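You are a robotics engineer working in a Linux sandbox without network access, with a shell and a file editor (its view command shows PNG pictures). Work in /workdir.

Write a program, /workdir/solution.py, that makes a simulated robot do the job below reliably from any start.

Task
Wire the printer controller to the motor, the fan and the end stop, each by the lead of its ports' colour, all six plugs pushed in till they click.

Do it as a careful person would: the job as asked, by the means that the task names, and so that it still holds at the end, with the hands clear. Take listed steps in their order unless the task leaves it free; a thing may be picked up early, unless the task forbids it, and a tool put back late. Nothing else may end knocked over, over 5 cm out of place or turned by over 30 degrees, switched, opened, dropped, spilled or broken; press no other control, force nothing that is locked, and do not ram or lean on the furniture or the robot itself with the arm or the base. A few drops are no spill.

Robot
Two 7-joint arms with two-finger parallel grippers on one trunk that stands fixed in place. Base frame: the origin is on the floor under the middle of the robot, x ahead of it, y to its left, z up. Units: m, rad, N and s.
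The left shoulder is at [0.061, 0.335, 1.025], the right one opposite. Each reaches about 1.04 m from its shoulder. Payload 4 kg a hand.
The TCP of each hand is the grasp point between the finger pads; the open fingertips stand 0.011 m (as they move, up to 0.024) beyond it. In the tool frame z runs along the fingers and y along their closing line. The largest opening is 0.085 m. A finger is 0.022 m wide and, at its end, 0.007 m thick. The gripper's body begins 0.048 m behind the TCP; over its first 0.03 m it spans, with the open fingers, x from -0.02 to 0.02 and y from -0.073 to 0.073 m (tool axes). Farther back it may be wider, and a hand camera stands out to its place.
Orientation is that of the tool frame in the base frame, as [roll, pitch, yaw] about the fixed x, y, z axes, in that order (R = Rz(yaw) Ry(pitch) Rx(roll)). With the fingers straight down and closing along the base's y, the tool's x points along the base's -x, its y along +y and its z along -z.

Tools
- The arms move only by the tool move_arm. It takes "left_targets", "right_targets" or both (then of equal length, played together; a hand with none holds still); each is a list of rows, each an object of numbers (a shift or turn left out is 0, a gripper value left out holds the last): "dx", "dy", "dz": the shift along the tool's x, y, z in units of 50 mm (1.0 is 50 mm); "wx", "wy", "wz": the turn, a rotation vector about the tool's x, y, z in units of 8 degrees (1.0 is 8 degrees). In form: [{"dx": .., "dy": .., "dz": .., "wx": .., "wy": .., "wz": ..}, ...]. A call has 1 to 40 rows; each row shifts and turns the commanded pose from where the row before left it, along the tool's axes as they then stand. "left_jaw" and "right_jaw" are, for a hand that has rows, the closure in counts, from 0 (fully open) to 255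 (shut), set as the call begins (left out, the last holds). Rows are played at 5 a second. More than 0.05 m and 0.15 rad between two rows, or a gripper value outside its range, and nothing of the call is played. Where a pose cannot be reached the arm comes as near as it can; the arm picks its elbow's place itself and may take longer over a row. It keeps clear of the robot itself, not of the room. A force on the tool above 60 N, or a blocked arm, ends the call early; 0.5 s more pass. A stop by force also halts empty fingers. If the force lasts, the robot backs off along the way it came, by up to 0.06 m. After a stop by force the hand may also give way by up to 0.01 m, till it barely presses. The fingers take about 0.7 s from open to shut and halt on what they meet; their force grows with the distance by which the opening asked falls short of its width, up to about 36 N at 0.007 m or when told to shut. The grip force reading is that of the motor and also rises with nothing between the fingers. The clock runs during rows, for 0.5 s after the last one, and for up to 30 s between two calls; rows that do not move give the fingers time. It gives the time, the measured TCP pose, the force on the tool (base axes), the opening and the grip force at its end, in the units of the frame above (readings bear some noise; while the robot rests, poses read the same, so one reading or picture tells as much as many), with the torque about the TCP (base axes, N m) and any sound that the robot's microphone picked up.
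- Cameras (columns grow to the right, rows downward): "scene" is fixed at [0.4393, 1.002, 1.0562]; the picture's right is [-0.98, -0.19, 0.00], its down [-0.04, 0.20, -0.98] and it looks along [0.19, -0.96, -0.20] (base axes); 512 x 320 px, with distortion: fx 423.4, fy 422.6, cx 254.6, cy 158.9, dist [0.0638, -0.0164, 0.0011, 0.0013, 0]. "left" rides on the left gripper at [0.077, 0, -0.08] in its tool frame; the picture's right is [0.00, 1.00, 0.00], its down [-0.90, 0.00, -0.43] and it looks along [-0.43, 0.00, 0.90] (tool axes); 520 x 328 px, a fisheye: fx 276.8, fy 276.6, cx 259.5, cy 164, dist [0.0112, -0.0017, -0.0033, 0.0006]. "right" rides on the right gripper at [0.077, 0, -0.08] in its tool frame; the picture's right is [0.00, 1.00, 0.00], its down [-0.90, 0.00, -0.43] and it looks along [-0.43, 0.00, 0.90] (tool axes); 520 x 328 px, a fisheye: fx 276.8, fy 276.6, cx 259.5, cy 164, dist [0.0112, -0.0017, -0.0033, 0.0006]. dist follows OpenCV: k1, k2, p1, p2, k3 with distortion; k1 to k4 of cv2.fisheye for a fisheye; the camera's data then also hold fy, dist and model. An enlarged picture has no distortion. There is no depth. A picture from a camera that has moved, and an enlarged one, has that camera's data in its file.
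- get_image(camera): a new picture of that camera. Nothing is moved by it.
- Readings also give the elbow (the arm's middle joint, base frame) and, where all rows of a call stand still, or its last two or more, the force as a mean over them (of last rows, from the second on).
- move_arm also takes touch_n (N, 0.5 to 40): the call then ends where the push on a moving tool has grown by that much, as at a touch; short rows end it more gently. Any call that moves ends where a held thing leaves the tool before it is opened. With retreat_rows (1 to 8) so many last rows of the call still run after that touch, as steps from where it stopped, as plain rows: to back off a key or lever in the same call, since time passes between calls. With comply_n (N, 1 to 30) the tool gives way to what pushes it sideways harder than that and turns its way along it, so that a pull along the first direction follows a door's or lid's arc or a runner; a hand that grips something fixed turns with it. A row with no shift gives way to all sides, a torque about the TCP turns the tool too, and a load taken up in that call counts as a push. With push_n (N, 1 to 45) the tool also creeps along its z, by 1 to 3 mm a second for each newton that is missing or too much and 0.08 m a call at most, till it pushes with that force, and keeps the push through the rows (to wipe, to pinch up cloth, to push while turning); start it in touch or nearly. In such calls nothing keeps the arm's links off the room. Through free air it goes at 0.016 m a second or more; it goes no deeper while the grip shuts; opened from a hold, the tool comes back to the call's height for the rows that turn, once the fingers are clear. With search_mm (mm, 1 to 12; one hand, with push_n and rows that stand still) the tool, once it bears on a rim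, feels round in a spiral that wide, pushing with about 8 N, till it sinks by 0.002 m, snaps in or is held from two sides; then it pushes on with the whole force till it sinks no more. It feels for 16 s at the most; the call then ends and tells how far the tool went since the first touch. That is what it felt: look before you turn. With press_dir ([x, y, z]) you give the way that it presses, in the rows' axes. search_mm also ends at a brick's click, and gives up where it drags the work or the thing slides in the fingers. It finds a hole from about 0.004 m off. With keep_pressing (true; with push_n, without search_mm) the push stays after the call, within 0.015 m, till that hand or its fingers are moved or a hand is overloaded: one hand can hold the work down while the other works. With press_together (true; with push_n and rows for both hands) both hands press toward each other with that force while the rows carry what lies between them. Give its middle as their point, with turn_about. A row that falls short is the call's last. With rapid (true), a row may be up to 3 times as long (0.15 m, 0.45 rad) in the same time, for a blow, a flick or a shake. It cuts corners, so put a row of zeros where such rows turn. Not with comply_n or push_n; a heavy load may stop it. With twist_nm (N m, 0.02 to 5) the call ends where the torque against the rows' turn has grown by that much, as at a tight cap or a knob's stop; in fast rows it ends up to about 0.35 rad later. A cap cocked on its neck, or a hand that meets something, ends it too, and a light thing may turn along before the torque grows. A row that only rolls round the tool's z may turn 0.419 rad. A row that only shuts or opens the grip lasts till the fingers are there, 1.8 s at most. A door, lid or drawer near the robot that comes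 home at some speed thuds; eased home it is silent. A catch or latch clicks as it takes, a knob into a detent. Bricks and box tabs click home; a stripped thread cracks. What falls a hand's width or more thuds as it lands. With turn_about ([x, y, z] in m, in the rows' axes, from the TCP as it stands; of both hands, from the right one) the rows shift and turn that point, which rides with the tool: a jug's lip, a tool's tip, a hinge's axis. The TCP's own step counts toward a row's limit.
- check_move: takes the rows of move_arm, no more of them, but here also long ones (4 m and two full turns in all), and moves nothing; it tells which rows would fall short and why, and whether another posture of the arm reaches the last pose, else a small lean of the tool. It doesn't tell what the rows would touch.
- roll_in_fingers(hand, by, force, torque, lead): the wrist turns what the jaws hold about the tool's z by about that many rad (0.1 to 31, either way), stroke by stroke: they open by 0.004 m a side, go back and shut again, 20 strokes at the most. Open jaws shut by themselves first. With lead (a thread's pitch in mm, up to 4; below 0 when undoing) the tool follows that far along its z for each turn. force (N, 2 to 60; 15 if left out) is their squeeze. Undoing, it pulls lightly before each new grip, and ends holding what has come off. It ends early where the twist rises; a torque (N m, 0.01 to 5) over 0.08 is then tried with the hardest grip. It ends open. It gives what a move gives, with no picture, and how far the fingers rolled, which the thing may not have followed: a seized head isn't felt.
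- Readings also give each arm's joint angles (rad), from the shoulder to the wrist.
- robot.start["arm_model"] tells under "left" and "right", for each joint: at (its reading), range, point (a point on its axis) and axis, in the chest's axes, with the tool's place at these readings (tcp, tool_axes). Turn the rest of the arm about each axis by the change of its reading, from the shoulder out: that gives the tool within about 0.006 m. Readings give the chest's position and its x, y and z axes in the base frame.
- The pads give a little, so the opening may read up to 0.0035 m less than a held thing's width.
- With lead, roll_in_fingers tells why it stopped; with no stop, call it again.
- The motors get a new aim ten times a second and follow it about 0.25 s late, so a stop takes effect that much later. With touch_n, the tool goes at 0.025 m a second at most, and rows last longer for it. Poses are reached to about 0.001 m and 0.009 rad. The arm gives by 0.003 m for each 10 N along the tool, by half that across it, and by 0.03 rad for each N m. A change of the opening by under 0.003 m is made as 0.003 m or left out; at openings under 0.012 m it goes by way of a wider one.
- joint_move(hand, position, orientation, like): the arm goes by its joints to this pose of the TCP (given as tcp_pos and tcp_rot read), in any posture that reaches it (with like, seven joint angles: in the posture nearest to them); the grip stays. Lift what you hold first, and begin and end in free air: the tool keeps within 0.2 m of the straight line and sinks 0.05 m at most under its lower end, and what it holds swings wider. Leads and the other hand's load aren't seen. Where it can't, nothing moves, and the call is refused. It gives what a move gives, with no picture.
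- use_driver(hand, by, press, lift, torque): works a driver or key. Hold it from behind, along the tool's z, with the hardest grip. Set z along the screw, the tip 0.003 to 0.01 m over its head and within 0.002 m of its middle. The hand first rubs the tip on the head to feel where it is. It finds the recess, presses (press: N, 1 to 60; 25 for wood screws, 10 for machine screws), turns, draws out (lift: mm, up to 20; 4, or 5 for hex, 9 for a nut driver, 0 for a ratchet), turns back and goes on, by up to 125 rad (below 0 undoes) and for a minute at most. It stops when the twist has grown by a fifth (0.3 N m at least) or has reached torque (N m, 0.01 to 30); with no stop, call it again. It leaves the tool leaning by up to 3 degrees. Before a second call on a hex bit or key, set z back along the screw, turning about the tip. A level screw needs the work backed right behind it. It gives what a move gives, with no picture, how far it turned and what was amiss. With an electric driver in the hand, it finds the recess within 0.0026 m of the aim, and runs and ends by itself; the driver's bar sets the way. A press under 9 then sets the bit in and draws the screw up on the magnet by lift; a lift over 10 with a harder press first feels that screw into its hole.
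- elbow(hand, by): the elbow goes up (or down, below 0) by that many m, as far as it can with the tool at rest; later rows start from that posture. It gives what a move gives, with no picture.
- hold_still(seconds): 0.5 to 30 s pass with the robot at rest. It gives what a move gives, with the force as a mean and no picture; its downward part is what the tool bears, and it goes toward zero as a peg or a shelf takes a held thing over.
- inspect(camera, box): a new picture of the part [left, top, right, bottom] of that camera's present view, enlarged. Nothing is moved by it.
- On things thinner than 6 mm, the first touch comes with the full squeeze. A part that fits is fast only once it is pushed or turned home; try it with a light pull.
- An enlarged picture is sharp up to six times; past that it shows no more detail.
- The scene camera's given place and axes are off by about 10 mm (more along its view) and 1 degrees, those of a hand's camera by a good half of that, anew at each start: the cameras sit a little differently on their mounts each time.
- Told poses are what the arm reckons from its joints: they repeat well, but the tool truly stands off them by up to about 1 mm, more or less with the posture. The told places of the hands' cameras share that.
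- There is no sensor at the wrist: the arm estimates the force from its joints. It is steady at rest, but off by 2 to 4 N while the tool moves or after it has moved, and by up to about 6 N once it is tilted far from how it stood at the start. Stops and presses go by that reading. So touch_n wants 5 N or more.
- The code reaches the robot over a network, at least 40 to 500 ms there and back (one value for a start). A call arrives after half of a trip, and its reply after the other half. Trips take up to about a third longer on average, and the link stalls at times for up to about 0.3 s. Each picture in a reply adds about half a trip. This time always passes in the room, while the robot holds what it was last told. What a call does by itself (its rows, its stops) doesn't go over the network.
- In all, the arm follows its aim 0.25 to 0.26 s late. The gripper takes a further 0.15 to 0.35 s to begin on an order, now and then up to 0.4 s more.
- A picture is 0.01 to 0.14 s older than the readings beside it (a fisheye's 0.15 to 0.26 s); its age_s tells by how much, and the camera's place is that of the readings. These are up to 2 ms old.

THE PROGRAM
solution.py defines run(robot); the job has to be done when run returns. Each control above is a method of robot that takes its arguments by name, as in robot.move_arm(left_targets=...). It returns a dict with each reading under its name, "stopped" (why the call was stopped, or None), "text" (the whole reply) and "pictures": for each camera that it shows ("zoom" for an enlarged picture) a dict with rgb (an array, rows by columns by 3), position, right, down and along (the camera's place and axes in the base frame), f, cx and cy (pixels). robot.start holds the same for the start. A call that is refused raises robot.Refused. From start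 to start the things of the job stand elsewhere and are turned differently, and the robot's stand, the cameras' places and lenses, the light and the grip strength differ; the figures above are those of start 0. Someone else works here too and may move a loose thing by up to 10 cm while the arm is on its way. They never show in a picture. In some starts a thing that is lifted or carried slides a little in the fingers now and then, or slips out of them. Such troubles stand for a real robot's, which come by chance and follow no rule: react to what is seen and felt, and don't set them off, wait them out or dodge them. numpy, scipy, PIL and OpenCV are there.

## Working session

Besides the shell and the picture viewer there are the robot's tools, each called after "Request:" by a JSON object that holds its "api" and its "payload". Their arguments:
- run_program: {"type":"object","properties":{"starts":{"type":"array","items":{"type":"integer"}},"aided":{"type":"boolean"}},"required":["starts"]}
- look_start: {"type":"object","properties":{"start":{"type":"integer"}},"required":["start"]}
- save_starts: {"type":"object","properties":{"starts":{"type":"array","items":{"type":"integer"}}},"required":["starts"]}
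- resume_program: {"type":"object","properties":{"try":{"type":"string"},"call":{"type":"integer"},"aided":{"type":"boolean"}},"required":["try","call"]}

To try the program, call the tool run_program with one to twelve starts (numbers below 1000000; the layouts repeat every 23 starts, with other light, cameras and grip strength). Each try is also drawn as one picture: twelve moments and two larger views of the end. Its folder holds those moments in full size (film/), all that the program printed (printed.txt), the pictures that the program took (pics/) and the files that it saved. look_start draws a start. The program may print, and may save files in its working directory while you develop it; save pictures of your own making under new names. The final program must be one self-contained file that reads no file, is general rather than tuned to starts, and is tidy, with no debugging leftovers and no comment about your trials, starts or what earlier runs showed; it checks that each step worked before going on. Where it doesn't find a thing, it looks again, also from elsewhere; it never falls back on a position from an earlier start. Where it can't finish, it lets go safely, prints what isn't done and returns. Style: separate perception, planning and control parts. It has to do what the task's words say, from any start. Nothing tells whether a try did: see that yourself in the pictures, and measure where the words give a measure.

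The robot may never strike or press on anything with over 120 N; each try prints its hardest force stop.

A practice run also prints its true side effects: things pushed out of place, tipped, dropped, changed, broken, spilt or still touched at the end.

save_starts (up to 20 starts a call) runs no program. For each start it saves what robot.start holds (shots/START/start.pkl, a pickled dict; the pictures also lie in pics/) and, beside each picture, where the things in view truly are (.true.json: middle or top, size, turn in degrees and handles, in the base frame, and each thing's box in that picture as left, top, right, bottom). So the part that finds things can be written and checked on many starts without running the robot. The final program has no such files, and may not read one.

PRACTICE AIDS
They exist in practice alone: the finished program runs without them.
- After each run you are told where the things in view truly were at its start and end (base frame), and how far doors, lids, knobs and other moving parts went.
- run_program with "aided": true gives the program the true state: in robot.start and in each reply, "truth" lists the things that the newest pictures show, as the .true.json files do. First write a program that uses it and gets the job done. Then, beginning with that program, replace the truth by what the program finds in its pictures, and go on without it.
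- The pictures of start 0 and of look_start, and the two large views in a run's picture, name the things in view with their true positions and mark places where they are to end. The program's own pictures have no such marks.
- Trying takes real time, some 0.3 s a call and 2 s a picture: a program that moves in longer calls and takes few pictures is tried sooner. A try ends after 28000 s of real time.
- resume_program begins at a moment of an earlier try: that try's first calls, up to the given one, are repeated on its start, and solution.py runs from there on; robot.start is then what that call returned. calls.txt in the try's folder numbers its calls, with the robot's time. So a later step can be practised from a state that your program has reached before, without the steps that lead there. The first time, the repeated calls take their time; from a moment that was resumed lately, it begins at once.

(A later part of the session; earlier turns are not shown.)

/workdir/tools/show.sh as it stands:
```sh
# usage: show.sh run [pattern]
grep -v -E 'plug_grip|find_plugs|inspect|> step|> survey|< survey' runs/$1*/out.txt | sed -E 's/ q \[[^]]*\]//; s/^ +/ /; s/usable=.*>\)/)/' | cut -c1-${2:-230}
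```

```bash
cd /workdir && sh tools/show.sh 011_start1 200 | tail -n +30 | cut -c1-200 | head -330 | tail -270
```

```text
 > look_in_hand( blue <[-16.48  -0.12  25.15] [-180.   -11.8 -180. ]> [3, 1, 3, 0.3000, 8, 0.3000] )
 = fit_plug(V67 blue <[461.19 291.73 772.91] [ 0.3  0.1 90.9]> [3, 1, 3, 0.3000, 8, 0.3000] 0.0040 ) -> Plug(blue <[461.05 292.04 773.03] [ 0.3 -2.3 90.9]> s=1.00) 0.1s
 = locate_in_hand(V67 <[461.5 270.5 794.2] [179.7  11.7 -89.2]> 0.0180 blue <[-16.48  -0.12  25.15] [-180.   -11.8 -180. ]> [3, 1, 3, 0.3000, 8, 0.3000] ) -> Plug(blue <[-16.81   0.01  25.1 ] [180.   
 < look_in_hand Plug(blue <[-16.81   0.01  25.1 ] [180.   -9.4 180. ]> s=1.00)
 < check_hold <[-16.68   0.    24.96] [-180.   -11.8 -180. ]>
 #68 t162 move 5  <[460.5 299.7 793.8] [-179.9   11.8  -89.6]> F [1.1, 0.6, 1.3] o 18.0
 > push_home( motor/blue <[-16.68   0.    24.96] [-180.   -11.8 -180. ]> feel=False)
 #69 t164 move 4 {'touch_n': 8} <[461.  305.5 793.7] [180.   11.8 -89.1]> F [0.6, 0.9, 1.0] o 18.0
 #70 t165 move 4 {'touch_n': 8} <[460.4 310.1 793.9] [180.   11.8 -89.6]> F [0.7, -0.2, 0.5] o 18.0
 #71 t167 move 4 {'touch_n': 8} <[460.3 314.8 794. ] [180.   11.8 -89.1]> F [2.4, -0.6, 1.3] o 18.0
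 #72 t172 move 20 {'touch_n': 21} <[460.6 325.2 795.5] [179.9  10.3 -89.7]> F [0.2, -18.7, 1.8] o 18.0 heard: snap
 #73 t174 move 7  <[460.6 324.8 795.1] [180.   11.2 -89.5]> F [1.0, -5.6, 0.6] o 18.0
 < push_home True
 > let_go( 0.0180 )
 #74 t177 move 6 {'left_jaw': 171} <[460.6 324.8 795.1] [180.   11.2 -89.5]> F [1.0, -0.5, 0.8] o 27.6
 #75 t179 move 6  <[459.9 319.5 834.2] [-179.9   11.6  -89.5]> F [-1.4, 0.7, 1.9] o 27.6
 #76 t182 move 12 {'left_jaw': 0} <[ 525.7  210.8 1024.5] [-179.9    0.2  -88.7]> F [-0.6, -1.0, -0.1] o 84.7
 #78 t186 move 11 {'left_jaw': 0} <[ 731.5  218.5 1022.4] [-173.1   -0.9  -89.3]> F [0.1, 0.6, -0.2] o 84.7
 = next_plug() -> [Plug(yellow <[846.36 339.9  745.75] [  0.   0. 110.]> s=1.00), controller/yellow] 0.2s
 > look_closely( Plug(yellow <[846.36 339.9  745.75] [  0.   0. 110.]> s=1.00) )
 #80 t190 move 11 {'left_jaw': 0} <[808.7 343.  908.8] [-169.8   -6.8  -70.8]> F [0.0, -0.7, 0.4] o 84.7
 = fit_plug(V81 yellow <[844.49 338.56 745.75] [  0.   0. 115.]> [3, 3, 0.0200, 0.0200, 0.0200, 8] ) -> Plug(yellow <[847.39 338.52 745.75] [  0.    0.  111.6]> s=0.94) 0.0s
 < look_closely Plug(yellow <[847.39 338.52 745.75] [  0.    0.  111.6]> s=0.94)
 > pick( Plug(yellow <[847.39 338.52 745.75] [  0.    0.  111.6]> s=0.94) Grip(Style(back 25.0 lean 0 roll -17 gap 3.0 h 0 sq False) cost 3.13 stretch 0.709 <[850.01 312.67 768.92] [-163.    -0.   -68
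 > lower_onto( Grip(Style(back 25.0 lean 0 roll -17 gap 3.0 h 0 sq False) cost 3.13 stretch 0.709 <[850.01 312.67 768.92] [-163.    -0.   -68.4]>) )
 #82 t193 move 7 {'left_jaw': 182} <[839.1 308.7 807.2] [-163.    -0.1  -68.3]> F [-0.9, -0.8, 1.2] o 24.5
 #83 t196 move 10 {'touch_n': 8} <[844.9 310.8 786.6] [-162.9    0.2  -68.6]> F [0.6, 0.3, 2.5] o 24.5
 #84 t198 move 5 {'touch_n': 8} <[847.2 311.3 780.3] [-162.9    0.2  -68.6]> F [0.3, 1.1, 0.6] o 24.5
 #85 t200 move 6 {'touch_n': 6} <[848.9 312.6 771.1] [-163.2   -0.2  -68.1]> F [0.7, 0.2, -0.1] o 24.5
 #86 t201 move 5 {'touch_n': 6} <[850.8 312.4 770.6] [-162.9    0.2  -68.6]> F [0.0, 0.2, 0.8] o 24.5 stopped in row 4 (left hand): the force on the tool changed by as much as was asked; the commanded
 #87 t204 move 6 {'left_jaw': 255} <[850.8 312.3 770.6] [-162.9    0.2  -68.6]> F [0.4, -0.2, 0.5] o 16.8
 < pick [<[-25.58   1.21  25.7 ] [-162.9   -0.1  179.8]>, False]
 > lift( <[-25.58   1.21  25.7 ] [-162.9   -0.1  179.8]> )
 #88 t207 move 5 {'touch_n': 12} <[844.6 296.8 812.4] [-162.9    0.2  -68.6]> F [-0.3, 0.4, 1.0] o 16.8
 = free_spot() -> <[798.41 309.25 745.75] [ 0.   0.  65.9]> 0.2s
 > lay_down( <[-25.58   1.21  25.7 ] [-162.9   -0.1  179.8]> <[798.41 309.25 745.75] [ 0.   0.  65.9]> )
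 #89 t214 move 13 {'touch_n': 12} <[781.7 288.  790.8] [-162.8    0.  -114.1]> F [0.0, 1.3, 1.3] o 16.1
 #90 t216 move 9 {'touch_n': 6} <[782.2 289.  772.5] [-162.8    0.  -114.5]> F [0.0, -0.5, 1.6] o 16.1
 > let_go( 0.0168 )
 #91 t219 move 6 {'left_jaw': 174} <[782.  289.2 771.7] [-162.8    0.  -114.5]> F [-0.8, 0.8, 0.2] o 27.6
 #92 t221 move 7  <[771.4 294.3 810.6] [-162.7    0.  -114.5]> F [0.9, 1.4, 2.0] o 27.6
 #93 t224 move 11 {'left_jaw': 0} <[ 731.   218.3 1022.4] [-173.1   -0.8  -89.3]> F [-0.4, 0.9, 1.6] o 85.2
 #95 t228 move 11 {'left_jaw': 0} <[ 525.3  210.1 1025.1] [179.8   0.2 -89.1]> F [2.5, 1.9, -0.9] o 85.2
 = next_plug() -> [Plug(yellow <[792.49 308.96 745.75] [ 0.  0. 80.]> s=1.00), controller/yellow] 0.4s
 > look_closely( Plug(yellow <[792.49 308.96 745.75] [ 0.  0. 80.]> s=1.00) )
 #97 t233 move 15 {'left_jaw': 0} <[776.4 319.6 893.8] [-175.1   -2.6 -100. ]> F [1.0, 1.3, 1.4] o 85.2
 = fit_plug(V98 yellow <[793.98 307.   745.75] [ 0.  0. 80.]> [3, 3, 0.0200, 0.0200, 0.0200, 8] ) -> Plug(yellow <[794.8  310.   745.75] [ 0.  -0.  80.9]> s=0.95) 0.1s
 < look_closely Plug(yellow <[794.8  310.   745.75] [ 0.  -0.  80.9]> s=0.95)
 > pick( Plug(yellow <[794.8  310.   745.75] [ 0.  -0.  80.9]> s=0.95) Grip(Style(back 11.0 lean 0 roll -8 gap 3.0 h 0 sq False) cost 2.40 stretch 0.690 <[790.15 299.6  766.66] [-172.     0.   -99.1]>
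 > lower_onto( Grip(Style(back 11.0 lean 0 roll -8 gap 3.0 h 0 sq False) cost 2.40 stretch 0.690 <[790.15 299.6  766.66] [-172.     0.   -99.1]>) )
 #99 t236 move 7 {'left_jaw': 186} <[785.3 300.9 806.1] [-171.8    0.1  -99.2]> F [-0.5, 1.3, 0.8] o 23.3
 #100 t238 move 10 {'touch_n': 8} <[787.4 299.6 785.1] [-171.8    0.1  -99.2]> F [0.4, 0.6, 2.2] o 23.3
 #101 t240 move 5 {'touch_n': 8} <[788.7 299.7 778.3] [-172.2    0.2  -99.2]> F [0.7, 1.5, 0.9] o 23.3
 #102 t242 move 6 {'touch_n': 6} <[790.2 299.9 769.1] [-172.3   -0.3  -99.2]> F [0.5, -0.6, -1.4] o 23.3
 #103 t244 move 5 {'touch_n': 6} <[790.7 299.7 768.5] [-172.1    0.1  -99.2]> F [-0.2, 0.7, 0.2] o 23.3 stopped in row 3 (left hand): the force on the tool changed by as much as was asked; the command
 #104 t246 move 6 {'left_jaw': 255} <[789.9 299.9 768.6] [-172.1    0.1  -99.1]> F [-0.8, 1.2, 0.0] o 16.3
 < pick [<[-10.7   -0.07  23.1 ] [-172.1   -0.1  180. ]>, False]
 > lift( <[-10.7   -0.07  23.1 ] [-172.1   -0.1  180. ]> )
 #105 t250 move 5 {'touch_n': 12} <[782.6 288.4 812.4] [-172.1    0.1  -99.2]> F [-0.4, 2.6, 2.7] o 16.3
 = free_spot() -> <[798.41 309.25 745.75] [ 0.   0.  65.9]> 0.2s
 > lay_down( <[-10.7   -0.07  23.1 ] [-172.1   -0.1  180. ]> <[798.41 309.25 745.75] [ 0.   0.  65.9]> )
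 #106 t255 move 8 {'touch_n': 12} <[790.9 301.  787.7] [-172.1   -0.1 -114. ]> F [0.4, 0.1, 2.3] o 16.3
 #107 t257 move 8 {'touch_n': 6} <[791.5 300.5 770.5] [-172.1    0.3 -114. ]> F [0.8, -0.9, 0.8] o 16.3
 > let_go( 0.0163 )
 #108 t259 move 6 {'left_jaw': 176} <[791.5 300.4 770.7] [-172.1    0.4 -114. ]> F [0.8, -0.9, 0.9] o 26.9
 #109 t262 move 7  <[786.3 303.5 810.1] [-172.     0.4 -114. ]> F [-0.5, -0.5, 2.5] o 26.9
 #110 t265 move 12 {'left_jaw': 0} <[ 730.2  219.6 1023.1] [-173.    -1.3  -89.2]> F [0.4, 0.9, 0.2] o 85.2
 #112 t268 move 11 {'left_jaw': 0} <[ 525.4  210.4 1025.2] [-179.9    0.2  -88.9]> F [0.3, 0.4, 0.2] o 85.2
 = next_plug() -> [Plug(yellow <[792.01 307.97 745.75] [ 0.  0. 80.]> s=1.00), controller/yellow] 0.2s
 > look_closely( Plug(yellow <[792.01 307.97 745.75] [ 0.  0. 80.]> s=1.00) )
 #114 t273 move 15 {'left_jaw': 0} <[775.9 317.5 893.2] [-175.3   -2.3 -100.4]> F [-0.1, 1.0, 2.6] o 85.2
 = fit_plug(V115 yellow <[794.01 306.5  745.75] [ 0.  0. 80.]> [3, 3, 0.0200, 0.0200, 0.0200, 8] ) -> Plug(yellow <[795.6  308.88 745.75] [ 0.  -0.  79.4]> s=0.97) 0.1s
 < look_closely Plug(yellow <[795.6  308.88 745.75] [ 0.  -0.  79.4]> s=0.97)
 > pick( Plug(yellow <[795.6  308.88 745.75] [ 0.  -0.  79.4]> s=0.97) Grip(Style(back 11.0 lean 0 roll -8 gap 3.0 h 0 sq False) cost 2.40 stretch 0.690 <[790.69 298.61 766.66] [-172.     0.  -100.6]>
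 > lower_onto( Grip(Style(back 11.0 lean 0 roll -8 gap 3.0 h 0 sq False) cost 2.40 stretch 0.690 <[790.69 298.61 766.66] [-172.     0.  -100.6]>) )
 #116 t276 move 7 {'left_jaw': 186} <[785.9 299.9 806.5] [-172.1    0.  -100.5]> F [0.7, 0.4, 1.5] o 22.8
 #117 t279 move 10 {'touch_n': 8} <[788.5 299.5 784.4] [-172.1    0.  -100.5]> F [0.7, 0.7, 1.6] o 22.8
 #118 t281 move 4 {'touch_n': 8} <[788.6 298.3 778.7] [-171.6    0.  -100.5]> F [-0.3, 1.2, 1.6] o 22.8
 #119 t283 move 6 {'touch_n': 6} <[790.8 298.9 768.5] [-172.1   -0.  -101. ]> F [-0.9, -0.4, 3.6] o 22.8
 #120 t284 move 5 {'touch_n': 6} <[790.6 299.  768.5] [-172.2    0.  -100.5]> F [-0.6, -0.4, 4.9] o 22.8 stopped in row 3 (left hand): the force on the tool changed by as much as was asked; the comman
 #121 t287 move 6 {'left_jaw': 255} <[790.7 299.  768.5] [-172.2    0.  -100.5]> F [-0.5, -0.4, 4.4] o 16.3
 < pick [<[-10.61   0.11  22.95] [-172.2   -0.  -179.9]>, False]
 > lift( <[-10.61   0.11  22.95] [-172.2   -0.  -179.9]> )
 #122 t290 move 5 {'touch_n': 12} <[783.1 288.5 812.2] [-172.2    0.  -100.5]> F [-0.6, -0.4, 0.3] o 16.3
 = free_spot() -> <[798.41 309.25 745.75] [ 0.   0.  65.9]> 0.2s
 > lay_down( <[-10.61   0.11  22.95] [-172.2   -0.  -179.9]> <[798.41 309.25 745.75] [ 0.   0.  65.9]> )
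 #123 t295 move 8 {'touch_n': 12} <[791.4 300.9 788. ] [-172.1    0.1 -113.8]> F [2.9, 2.2, -0.2] o 16.3
 #124 t298 move 9 {'touch_n': 6} <[791.  301.  770.4] [-172.1    0.1 -114.3]> F [-0.8, 1.2, 1.2] o 16.3
 > let_go( 0.0163 )
 #125 t300 move 6 {'left_jaw': 176} <[791.  301.1 770.5] [-172.1    0.1 -114.3]> F [-0.9, 1.3, 1.3] o 26.9
 #126 t302 move 6  <[786.1 302.8 810. ] [-172.1    0.1 -114.3]> F [-1.8, 0.7, 2.1] o 26.9
 #127 t305 move 12 {'left_jaw': 0} <[ 732.1  220.  1023. ] [-173.4   -0.8  -89.4]> F [-0.9, 0.4, 1.2] o 85.2
 #129 t309 move 11 {'left_jaw': 0} <[ 525.   210.5 1025.3] [-179.9   -0.3  -88.9]> F [0.7, 1.0, 2.1] o 85.2
 = next_plug() -> [Plug(yellow <[792.51 307.96 745.75] [ 0.  0. 80.]> s=1.00), controller/yellow] 0.4s
 > look_closely( Plug(yellow <[792.51 307.96 745.75] [ 0.  0. 80.]> s=1.00) )
 #131 t314 move 15 {'left_jaw': 0} <[777.4 318.4 893.9] [-175.    -2.4 -100.3]> F [-1.2, 1.9, 1.0] o 85.2
 = fit_plug(V132 yellow <[792.51 306.5  745.75] [ 0.  0. 80.]> [3, 3, 0.0200, 0.0200, 0.0200, 8] ) -> Plug(yellow <[795.26 308.36 745.75] [ 0.  -0.  78.8]> s=1.00) 0.1s
 < look_closely Plug(yellow <[795.26 308.36 745.75] [ 0.  -0.  78.8]> s=1.00)
 > pick( Plug(yellow <[795.26 308.36 745.75] [ 0.  -0.  78.8]> s=1.00) Grip(Style(back 11.0 lean 0 roll -8 gap 3.0 h 0 sq False) cost 2.40 stretch 0.690 <[790.25 298.14 766.66] [-172.     0.  -101.2]>
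 > lower_onto( Grip(Style(back 11.0 lean 0 roll -8 gap 3.0 h 0 sq False) cost 2.40 stretch 0.690 <[790.25 298.14 766.66] [-172.     0.  -101.2]>) )
 #133 t317 move 7 {'left_jaw': 186} <[784.8 299.2 806.2] [-172.1    0.1 -101.2]> F [0.3, 0.8, 1.3] o 22.3
 #134 t320 move 10 {'touch_n': 8} <[787.4 298.1 784.9] [-172.1    0.1 -101.2]> F [-0.7, -0.2, 0.0] o 22.3
 #135 t321 move 5 {'touch_n': 8} <[788.4 299.5 778.2] [-172.1    0.1 -101.2]> F [-0.9, 0.1, 1.7] o 22.3
 #136 t323 move 6 {'touch_n': 6} <[790.2 297.7 768.7] [-171.6    0.1 -101.2]> F [-1.1, 2.0, 2.9] o 22.3
 #137 t325 move 5 {'touch_n': 6} <[791.2 297.5 768.6] [-171.9   -0.2 -101.3]> F [-1.1, 2.5, 2.1] o 22.8 stopped in row 4 (left hand): the force on the tool changed by as much as was asked; the command
 #138 t327 move 6 {'left_jaw': 255} <[791.2 297.5 768.6] [-171.8   -0.2 -101.3]> F [-1.1, 2.3, 1.7] o 16.3
 < pick [<[-11.52   1.43  22.84] [-171.8    0.2  179.9]>, False]
 > lift( <[-11.52   1.43  22.84] [-171.8    0.2  179.9]> )
 #139 t331 move 5 {'touch_n': 12} <[783.5 286.6 811.8] [-171.8   -0.2 -101.3]> F [0.1, 1.0, 0.6] o 16.3
 = free_spot() -> <[798.41 309.25 745.75] [ 0.   0.  65.9]> 0.2s
 > lay_down( <[-11.52   1.43  22.84] [-171.8    0.2  179.9]> <[798.41 309.25 745.75] [ 0.   0.  65.9]> )
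 #140 t336 move 8 {'touch_n': 12} <[792.  300.3 788. ] [-171.8   -0.2 -114.3]> F [-1.3, 0.5, 0.5] o 16.1
 #141 t338 move 8 {'touch_n': 6} <[791.8 299.7 770. ] [-171.8   -0.2 -114.2]> F [-0.6, -1.4, 0.8] o 16.1
 > let_go( 0.0163 )
 #142 t340 move 6 {'left_jaw': 176} <[791.9 299.7 770.1] [-171.8   -0.2 -114.2]> F [-0.6, -1.4, 0.9] o 26.4
 #143 t342 move 6  <[786.9 301.3 809.8] [-171.8   -0.2 -114.3]> F [-2.2, 0.3, 1.2] o 26.4
 #144 t346 move 12 {'left_jaw': 0} <[ 731.   219.6 1023.5] [-173.    -1.   -88.9]> F [0.0, 1.4, 0.6] o 85.2
 #146 t349 move 11 {'left_jaw': 0} <[ 525.2  211.7 1024.9] [179.9  -0.1 -89.1]> F [-0.3, 2.2, 1.0] o 85.2
 = next_plug() -> [Plug(yellow <[792.99 307.49 745.75] [ 0.  0. 80.]> s=1.00), controller/yellow] 0.3s
 > look_closely( Plug(yellow <[792.99 307.49 745.75] [ 0.  0. 80.]> s=1.00) )
 #148 t354 move 15 {'left_jaw': 0} <[774.4 317.8 894.2] [-173.9   -2.1 -100.5]> F [-0.7, -0.6, 1.8] o 85.2
 = fit_plug(V149 yellow <[795.01 306.52 745.75] [ 0.  0. 80.]> [3, 3, 0.0200, 0.0200, 0.0200, 8] ) -> Plug(yellow <[796.86 308.86 745.75] [ 0. -0. 78.]> s=1.00) 0.0s
 < look_closely Plug(yellow <[796.86 308.86 745.75] [ 0. -0. 78.]> s=1.00)
 > pick( Plug(yellow <[796.86 308.86 745.75] [ 0. -0. 78.]> s=1.00) Grip(Style(back 11.0 lean 0 roll -8 gap 3.0 h 0 sq False) cost 2.40 stretch 0.692 <[791.7  298.72 766.66] [-172.    0. -102.]>) )
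 > lower_onto( Grip(Style(back 11.0 lean 0 roll -8 gap 3.0 h 0 sq False) cost 2.40 stretch 0.692 <[791.7  298.72 766.66] [-172.    0. -102.]>) )
 #150 t358 move 7 {'left_jaw': 186} <[787.  300.  806.5] [-172.1    0.1 -102.2]> F [0.6, 0.5, 0.6] o 22.8
 #151 t361 move 10 {'touch_n': 8} <[789.1 299.  784. ] [-172.2    0.  -101.6]> F [-0.2, 1.8, 1.1] o 22.8
 #152 t362 move 4 {'touch_n': 8} <[790.3 299.7 778.2] [-171.7    0.  -102.1]> F [0.4, 1.0, 3.3] o 22.8
 #153 t364 move 6 {'touch_n': 6} <[791.1 298.2 768.8] [-172.1    0.  -102.1]> F [1.3, 1.5, 1.7] o 22.8
 #154 t366 move 5 {'touch_n': 6} <[791.5 298.2 768.3] [-172.2    0.  -102.2]> F [1.0, 1.6, 1.4] o 22.8 stopped in row 3 (left hand): the force on the tool changed by as much as was asked; the commande
 #155 t368 move 6 {'left_jaw': 255} <[791.6 297.9 768.4] [-172.2    0.  -102.2]> F [1.1, 1.2, 1.4] o 16.3
 < pick [<[-11.83   0.26  22.82] [-172.2    0.   179.8]>, False]
 > lift( <[-11.83   0.26  22.82] [-172.2    0.   179.8]> )
 #156 t372 move 5 {'touch_n': 12} <[783.6 288.3 812. ] [-172.1    0.  -102.2]> F [-1.3, 1.1, 1.0] o 16.3
 = free_spot() -> <[798.41 309.25 745.75] [ 0.   0.  65.9]> 0.2s
 > lay_down( <[-11.83   0.26  22.82] [-172.2    0.   179.8]> <[798.41 309.25 745.75] [ 0.   0.  65.9]> )
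 #157 t376 move 8 {'touch_n': 12} <[790.8 299.2 787.6] [-172.1   -0.1 -114. ]> F [1.0, -0.2, 0.7] o 16.3
 #158 t379 move 8 {'touch_n': 6} <[791.7 300.1 771. ] [-172.1   -0.1 -114.5]> F [-1.0, 0.8, 1.3] o 16.3
 > let_go( 0.0163 )
 #159 t381 move 6 {'left_jaw': 176} <[790.9 300.  770.5] [-172.1   -0.1 -114.5]> F [0.5, 1.2, 0.2] o 26.9
 #160 t384 move 7  <[786.5 301.9 810.2] [-172.1   -0.1 -114.5]> F [-1.4, 1.2, 0.3] o 26.9
 #161 t387 move 12 {'left_jaw': 0} <[ 731.1  218.6 1023.3] [-173.1   -0.8  -89.4]> F [-1.0, 1.8, 2.3] o 85.2
 #163 t391 move 11 {'left_jaw': 0} <[ 525.5  210.5 1025.4] [-180.     0.1  -89. ]> F [1.8, 0.5, -0.8] o 85.2
 = next_plug() -> [Plug(yellow <[791.99 308.97 745.75] [ 0.  0. 80.]> s=1.00), controller/yellow] 0.2s
 > look_closely( Plug(yellow <[791.99 308.97 745.75] [ 0.  0. 80.]> s=1.00) )
 #165 t395 move 15 {'left_jaw': 0} <[775.5 319.1 893. ] [-175.2   -2.6 -100.2]> F [-0.7, 1.0, 1.2] o 85.2
 = fit_plug(V166 yellow <[793.99 307.5  745.75] [ 0.  0. 80.]> [3, 3, 0.0200, 0.0200, 0.0200, 8] ) -> Plug(yellow <[795.56 309.19 745.75] [ 0.  -0.  78.4]> s=1.00) 0.0s
 < look_closely Plug(yellow <[795.56 309.19 745.75] [ 0.  -0.  78.4]> s=1.00)
 > pick( Plug(yellow <[795.56 309.19 745.75] [ 0.  -0.  78.4]> s=1.00) Grip(Style(back 11.0 lean 0 roll -8 gap 3.0 h 0 sq False) cost 2.40 stretch 0.690 <[790.47 299.01 766.66] [-172.     0.  -101.6]>
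 > lower_onto( Grip(Style(back 11.0 lean 0 roll -8 gap 3.0 h 0 sq False) cost 2.40 stretch 0.690 <[790.47 299.01 766.66] [-172.     0.  -101.6]>) )
 #167 t399 move 7 {'left_jaw': 186} <[785.4 300.2 805.8] [-171.9    0.1 -101.6]> F [-0.4, 0.2, 3.5] o 22.8
 #168 t402 move 10 {'touch_n': 8} <[788.1 299.9 784.7] [-171.9    0.1 -101.6]> F [-0.5, 1.1, 0.7] o 22.8
 #169 t404 move 5 {'touch_n': 8} <[789.1 299.4 778.7] [-171.9    0.1 -101.6]> F [-2.6, 1.8, -0.1] o 22.8
 #170 t406 move 6 {'touch_n': 6} <[790.  299.  768.4] [-172.4   -0.3 -101.6]> F [-0.9, 1.4, 0.5] o 22.8
 #171 t407 move 5 {'touch_n': 6} <[790.7 298.9 768.6] [-172.4    0.  -101.6]> F [-1.3, 0.4, 1.0] o 22.8 stopped in row 3 (left hand): the force on the tool changed by as much as was asked; the command
 #172 t410 move 6 {'left_jaw': 255} <[790.8 298.8 768.6] [-172.3    0.  -101.6]> F [-1.0, 0.3, 0.4] o 16.3
 < pick [<[-11.14   0.51  22.99] [-172.3   -0.  -180. ]>, False]
 > lift( <[-11.14   0.51  22.99] [-172.3   -0.  -180. ]> )
 #173 t413 move 5 {'touch_n': 12} <[782.2 288.8 811.9] [-172.3    0.  -101.6]> F [-0.6, 1.9, 1.8] o 16.3
 = free_spot() -> <[798.41 309.25 745.75] [ 0.   0.  65.9]> 0.1s
 > lay_down( <[-11.14   0.51  22.99] [-172.3   -0.  -180. ]> <[798.41 309.25 745.75] [ 0.   0.  65.9]> )
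 #174 t418 move 8 {'touch_n': 12} <[791.9 299.9 788.1] [-172.3    0.  -114.2]> F [0.8, 2.0, 2.1] o 16.3
 #175 t420 move 9 {'touch_n': 6} <[791.5 299.7 770.8] [-172.3    0.  -114.2]> F [0.6, -1.0, -0.1] o 16.3
 > let_go( 0.0163 )
 #176 t423 move 6 {'left_jaw': 176} <[791.6 299.7 770.9] [-172.3    0.  -113.7]> F [0.1, -1.0, 0.0] o 26.9
 #177 t425 move 7  <[786.2 302.2 810.8] [-172.3    0.  -113.7]> F [-0.4, 0.5, 0.4] o 26.9
 #178 t428 move 12 {'left_jaw': 0} <[ 729.6  219.8 1022.7] [-172.9   -0.8  -89.4]> F [-0.3, 0.2, 0.5] o 85.2
 #180 t432 move 11 {'left_jaw': 0} <[ 525.5  211.  1024.6] [-179.9   -0.3  -89.1]> F [-0.1, 0.2, 0.5] o 85.2
 = next_plug() -> [Plug(yellow <[792.01 307.97 745.75] [ 0.  0. 80.]> s=1.00), controller/yellow] 0.2s
 > look_closely( Plug(yellow <[792.01 307.97 745.75] [ 0.  0. 80.]> s=1.00) )
 #182 t437 move 15 {'left_jaw': 0} <[776.9 317.9 893.6] [-174.9   -2.2 -100.4]> F [1.1, 0.1, -0.6] o 85.2
 = fit_plug(V183 yellow <[794.03 307.   745.75] [ 0.  0. 80.]> [3, 3, 0.0200, 0.0200, 0.0200, 8] ) -> Plug(yellow <[796.31 308.45 745.75] [ 0.  -0.  77.9]> s=0.99) 0.0s
 < look_closely Plug(yellow <[796.31 308.45 745.75] [ 0.  -0.  77.9]> s=0.99)
 > pick( Plug(yellow <[796.31 308.45 745.75] [ 0.  -0.  77.9]> s=0.99) Grip(Style(back 11.0 lean 0 roll -8 gap 3.0 h 0 sq False) cost 2.40 stretch 0.691 <[791.13 298.31 766.66] [-172.     0.  -102.1]>
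 > lower_onto( Grip(Style(back 11.0 lean 0 roll -8 gap 3.0 h 0 sq False) cost 2.40 stretch 0.691 <[791.13 298.31 766.66] [-172.     0.  -102.1]>) )
 #184 t440 move 7 {'left_jaw': 186} <[785.2 300.1 806.3] [-172.2    0.  -102.1]> F [0.6, 3.6, 0.8] o 23.3
 #185 t443 move 10 {'touch_n': 8} <[788.4 298.2 784. ] [-171.8   -0.1 -102. ]> F [0.2, -0.2, 2.6] o 23.3
 #186 t445 move 4 {'touch_n': 8} <[789.7 298.5 778.2] [-171.8   -0.1 -102. ]> F [0.2, 0.1, 1.4] o 23.3
 #187 t447 move 6 {'touch_n': 6} <[791.2 298.6 768.9] [-172.3   -0.  -102. ]> F [0.5, 1.1, 3.0] o 23.3
 #188 t448 move 5 {'touch_n': 6} <[791.5 298.4 768.5] [-172.4   -0.1 -102. ]> F [0.0, 0.8, 4.2] o 23.3 stopped in row 4 (left hand): the force on the tool changed by as much as was asked; the commande
 #189 t451 move 6 {'left_jaw': 255} <[791.6 298.4 768.7] [-172.3   -0.1 -102. ]> F [0.2, 0.8, 3.7] o 16.3
 < pick [<[-10.85   0.58  23.06] [-172.3    0.1 -179.9]>, False]
 > lift( <[-10.85   0.58  23.06] [-172.3    0.1 -179.9]> )
 #190 t454 move 5 {'touch_n': 12} <[783.4 288.  812.2] [-172.3   -0.  -102. ]> F [1.4, 0.4, -0.2] o 16.1
 = free_spot() -> <[798.41 309.25 745.75] [ 0.   0.  65.9]> 0.2s
 > lay_down( <[-10.85   0.58  23.06] [-172.3    0.1 -179.9]> <[798.41 309.25 745.75] [ 0.   0.  65.9]> )
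 #191 t459 move 8 {'touch_n': 12} <[792.  300.  788.4] [-172.3   -0.2 -114. ]> F [-0.9, 2.1, 0.5] o 16.1
 #192 t462 move 9 {'touch_n': 6} <[791.3 300.4 769.4] [-172.3   -0.2 -114. ]> F [-0.1, 0.4, 1.5] o 16.1
 > let_go( 0.0161 )
 #193 t464 move 6 {'left_jaw': 176} <[791.4 300.5 769.5] [-172.3   -0.2 -114. ]> F [0.0, 0.4, 1.6] o 26.4
 #194 t466 move 7  <[786.9 302.7 810.1] [-172.2   -0.2 -114. ]> F [-0.1, 0.9, 1.1] o 26.4
 #195 t469 move 12 {'left_jaw': 0} <[ 730.1  218.  1022.1] [-173.    -0.6  -89.3]> F [-1.1, 2.8, 0.8] o 85.2
 #197 t473 move 11 {'left_jaw': 0} <[ 525.6  210.6 1024.6] [-179.9   -0.1  -89. ]> F [-2.2, 1.6, 1.2] o 85.2
 = next_plug() -> [Plug(yellow <[794.45 307.76 745.75] [ 0.  0. 75.]> s=1.00), controller/yellow] 0.2s
 > look_closely( Plug(yellow <[794.45 307.76 745.75] [ 0.  0. 75.]> s=1.00) )
 #199 t478 move 15 {'left_jaw': 0} <[776.4 318.5 893.8] [-174.2   -1.6 -105. ]> F [-0.5, 0.7, 1.0] o 85.2
 = fit_plug(V200 yellow <[794.95 306.3  745.75] [ 0.  0. 75.]> [3, 3, 0.0200, 0.0200, 0.0200, 8] ) -> Plug(yellow <[796.37 309.21 745.75] [ 0.  -0.  77.2]> s=0.99) 0.0s
 < look_closely Plug(yellow <[796.37 309.21 745.75] [ 0.  -0.  77.2]> s=0.99)
 > pick( Plug(yellow <[796.37 309.21 745.75] [ 0.  -0.  77.2]> s=0.99) Grip(Style(back 16.5 lean 18 roll 0 gap 5.0 h 1 sq True) cost 0.12 stretch 0.724 <[791.13 286.24 767.48] [ 180.    18.  -102.8]>)
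 > lower_onto( Grip(Style(back 16.5 lean 18 roll 0 gap 5.0 h 1 sq True) cost 0.12 stretch 0.724 <[791.13 286.24 767.48] [ 180.    18.  -102.8]>) )
 #201 t482 move 8 {'left_jaw': 178} <[788.7 273.1 805.4] [-179.9   18.  -103. ]> F [0.9, 1.1, 0.1] o 25.7
 #202 t484 move 10 {'touch_n': 8} <[789.5 281.1 784.6] [-179.9   18.  -103. ]> F [1.3, -1.0, -0.7] o 25.7
 #203 t486 move 4 {'touch_n': 8} <[790.2 283.2 778.2] [ 179.6   18.  -102.7]> F [0.7, -0.4, 0.1] o 25.7
 #204 t488 move 6 {'touch_n': 6} <[791.6 285.7 768.4] [-179.8   18.  -103. ]> F [-0.7, 0.1, 2.3] o 25.7
 #205 t491 move 6 {'left_jaw': 255} <[791.5 285.7 768.9] [-179.8   18.  -103. ]> F [-0.3, 0.1, 2.5] o 15.6
 > look_in_hand( yellow <[-15.68   0.    29.43] [180. -18. 180.]> [3, 1, 0.0200, 0.0200, 0.0200, 0.0200] )
 = fit_plug(V206 yellow <[796.99 309.07 745.75] [-0.2 -0.  77. ]> [3, 1, 0.0200, 0.0200, 0.0200, 0.0200] 0.0040 ) -> Plug(yellow <[797.51 310.94 745.76] [-0.2 -0.  77. ]> s=0.86) 0.1s
 = locate_in_hand(V206 <[791.5 285.7 768.9] [-179.8   18.  -103. ]> 0.0156 yellow <[-15.68   0.    29.43] [180. -18. 180.]> [3, 1, 0.0200, 0.0200, 0.0200, 0.0200] ) -> Plug(yellow <[-17.52  -0.09  30.
 < look_in_hand Plug(yellow <[-17.52  -0.09  30.03] [180. -18. 180.]> s=0.86)
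 < pick [<[-17.52  -0.09  30.03] [180. -18. 180.]>, True]
 > lift( <[-17.52  -0.09  30.03] [180. -18. 180.]> )
 #207 t495 move 5 {'touch_n': 12} <[786.4 262.5 810. ] [-179.8   18.  -103. ]> F [0.4, -0.3, -0.6] o 15.6
 > insert( controller/yellow <[-17.52  -0.09  30.03] [180. -18. 180.]> )
 #208 t503 move 9 {'touch_n': 12} <[671.2 265.5 797.7] [-179.9   18.   -88.9]> F [1.6, 0.1, 0.9] o 15.6
 > check_hold( yellow <[-17.52  -0.09  30.03] [180. -18. 180.]> 0.0156 )
 > look_in_hand( yellow <[-17.52  -0.09  30.03] [180. -18. 180.]> [3, 1, 3, 0.3000, 8, 0.3000] )
 = fit_plug(V209 yellow <[670.85 291.44 774.55] [-0.1 -0.  91. ]> [3, 1, 3, 0.3000, 8, 0.3000] 0.0040 ) -> Plug(yellow <[670.95 289.18 776.52] [-0.1 -0.1 91.1]> s=1.00) 0.1s
 = locate_in_hand(V209 <[671.2 265.5 797.7] [-179.9   18.   -88.9]> 0.0156 yellow <[-17.52  -0.09  30.03] [180. -18. 180.]> [3, 1, 3, 0.3000, 8, 0.3000] ) -> Plug(yellow <[-15.98  -0.15  27.46] [180. 
 < look_in_hand Plug(yellow <[-15.98  -0.15  27.46] [180.  -17.9 180. ]> s=1.00)
 < check_hold <[-17.92  -0.06  29.68] [180. -18. 180.]>
 #210 t506 move 5  <[671.3 295.6 796.7] [-180.    17.7  -89. ]> F [0.7, -0.2, 0.9] o 15.6
 > push_home( controller/yellow <[-17.92  -0.06  29.68] [180. -18. 180.]> feel=False)
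 #211 t507 move 4 {'touch_n': 8} <[671.4 300.6 795.9] [-179.9   18.2  -89.5]> F [0.6, 0.0, -0.7] o 15.6
 #212 t509 move 4 {'touch_n': 8} <[671.  306.8 797.2] [179.5  17.8 -89.1]> F [0.3, -1.1, 1.0] o 15.6
 #213 t511 move 4 {'touch_n': 8} <[670.7 310.4 796. ] [-179.9   18.2  -88.9]> F [0.5, 0.6, 0.3] o 15.6
 #214 t516 move 21 {'touch_n': 21} <[670.7 323.1 796.7] [-179.9   17.2  -89.4]> F [0.9, -11.7, -2.0] o 15.6 heard: snap
 #215 t517 move 5  <[670.7 322.9 796.5] [-179.9   17.6  -89.2]> F [1.8, -6.1, -2.2] o 15.6
 < push_home True
 > let_go( 0.0156 )
 #216 t520 move 6 {'left_jaw': 178} <[670.7 322.9 796.5] [-179.9   17.5  -89.3]> F [0.6, -0.4, -0.7] o 25.2
 #217 t522 move 7  <[671.  314.6 835.6] [-179.8   18.   -89.2]> F [2.1, -0.1, 1.4] o 25.2
 > transfer( controller/yellow end stop/yellow )
 #218 t525 move 10 {'left_jaw': 173} <[639.9 319.7 820.1] [-145.3    9.8  -82.3]> F [-0.7, -1.1, 2.6] o 28.3
 #219 t528 move 8 {'touch_n': 8} <[648.5 321.6 805.2] [-145.3    9.8  -82.3]> F [-0.6, 0.5, 0.0] o 28.3
 #220 t530 move 7 {'touch_n': 8} <[657.  325.7 794.6] [-145.8   10.   -82.4]> F [0.6, -1.5, -0.4] o 28.3
 #221 t532 move 5 {'touch_n': 8} <[662.2 327.3 788.1] [-145.4    9.8  -82.3]> F [0.7, 0.9, 0.5] o 28.3
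 #222 t534 move 6 {'left_jaw': 255} <[662.2 327.3 788.2] [-145.4    9.8  -82.3]> F [0.6, 1.1, 0.9] o 18.7
 REFUSED move_arm 45 is not a number from 0.5 to 40
 ! transfer Refused('45 is not a number from 0.5 to 40')
 ! step Refused('45 is not a number from 0.5 to 40')
 ! wire Refused('45 is not a number from 0.5 to 40')
 Traceback (most recent call last):
 File "solution.py", line 1345, in run
 (globals().get('experiment') or _run)(_Spy(robot))
 ~~~~~~~~~~~~~~~~~~~~~~~~~~~~~~~~~~~~~^^^^^^^^^^^^^
 File "solution.py", line 1254, in run
 job.wire()
 ~~~~~~~~^^
 File "solution.py", line 1295, in g
 try: r = f(*a, **k)
 ~^^^^^^^^^
 File "solution.py", line 1239, in wire
 self.step()
 ~~~~~~~~~^^
 File "solution.py", line 1295, in g
 try: r = f(*a, **k)
 ~^^^^^^^^^
 File "solution.py", line 1217, in step
 return self.transfer(controller, device)
 ~~~~~~~~~~~~~^^^^^^^^^^^^^^^^^^^^
 File "solution.py", line 1295, in g
 try: r = f(*a, **k)
 ~^^^^^^^^^
 File "solution.py", line 1190, in transfer
 arm.move(arm.pose.moved(-28 * MM * axis), step=1.5 * MM, touch_n=45)
 ~~~~~~~~^^^^^^^^^^^^^^^^^^^^^^^^^^^^^^^^^^^^^^^^^^^^^^^^^^^^^^^^^^^^
 File "solution.py", line 945, in move
 return self.play(rows_along(self.pose, waypoints, step) + [{}] * 2, **options)
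 ~~~~~~~~~^^^^^^^^^^^^^^^^^^^^^^^^^^^^^^^^^^^^^^^^^^^^^^^^^^^^^^^^^^^^^^
 File "solution.py", line 938, in play
```

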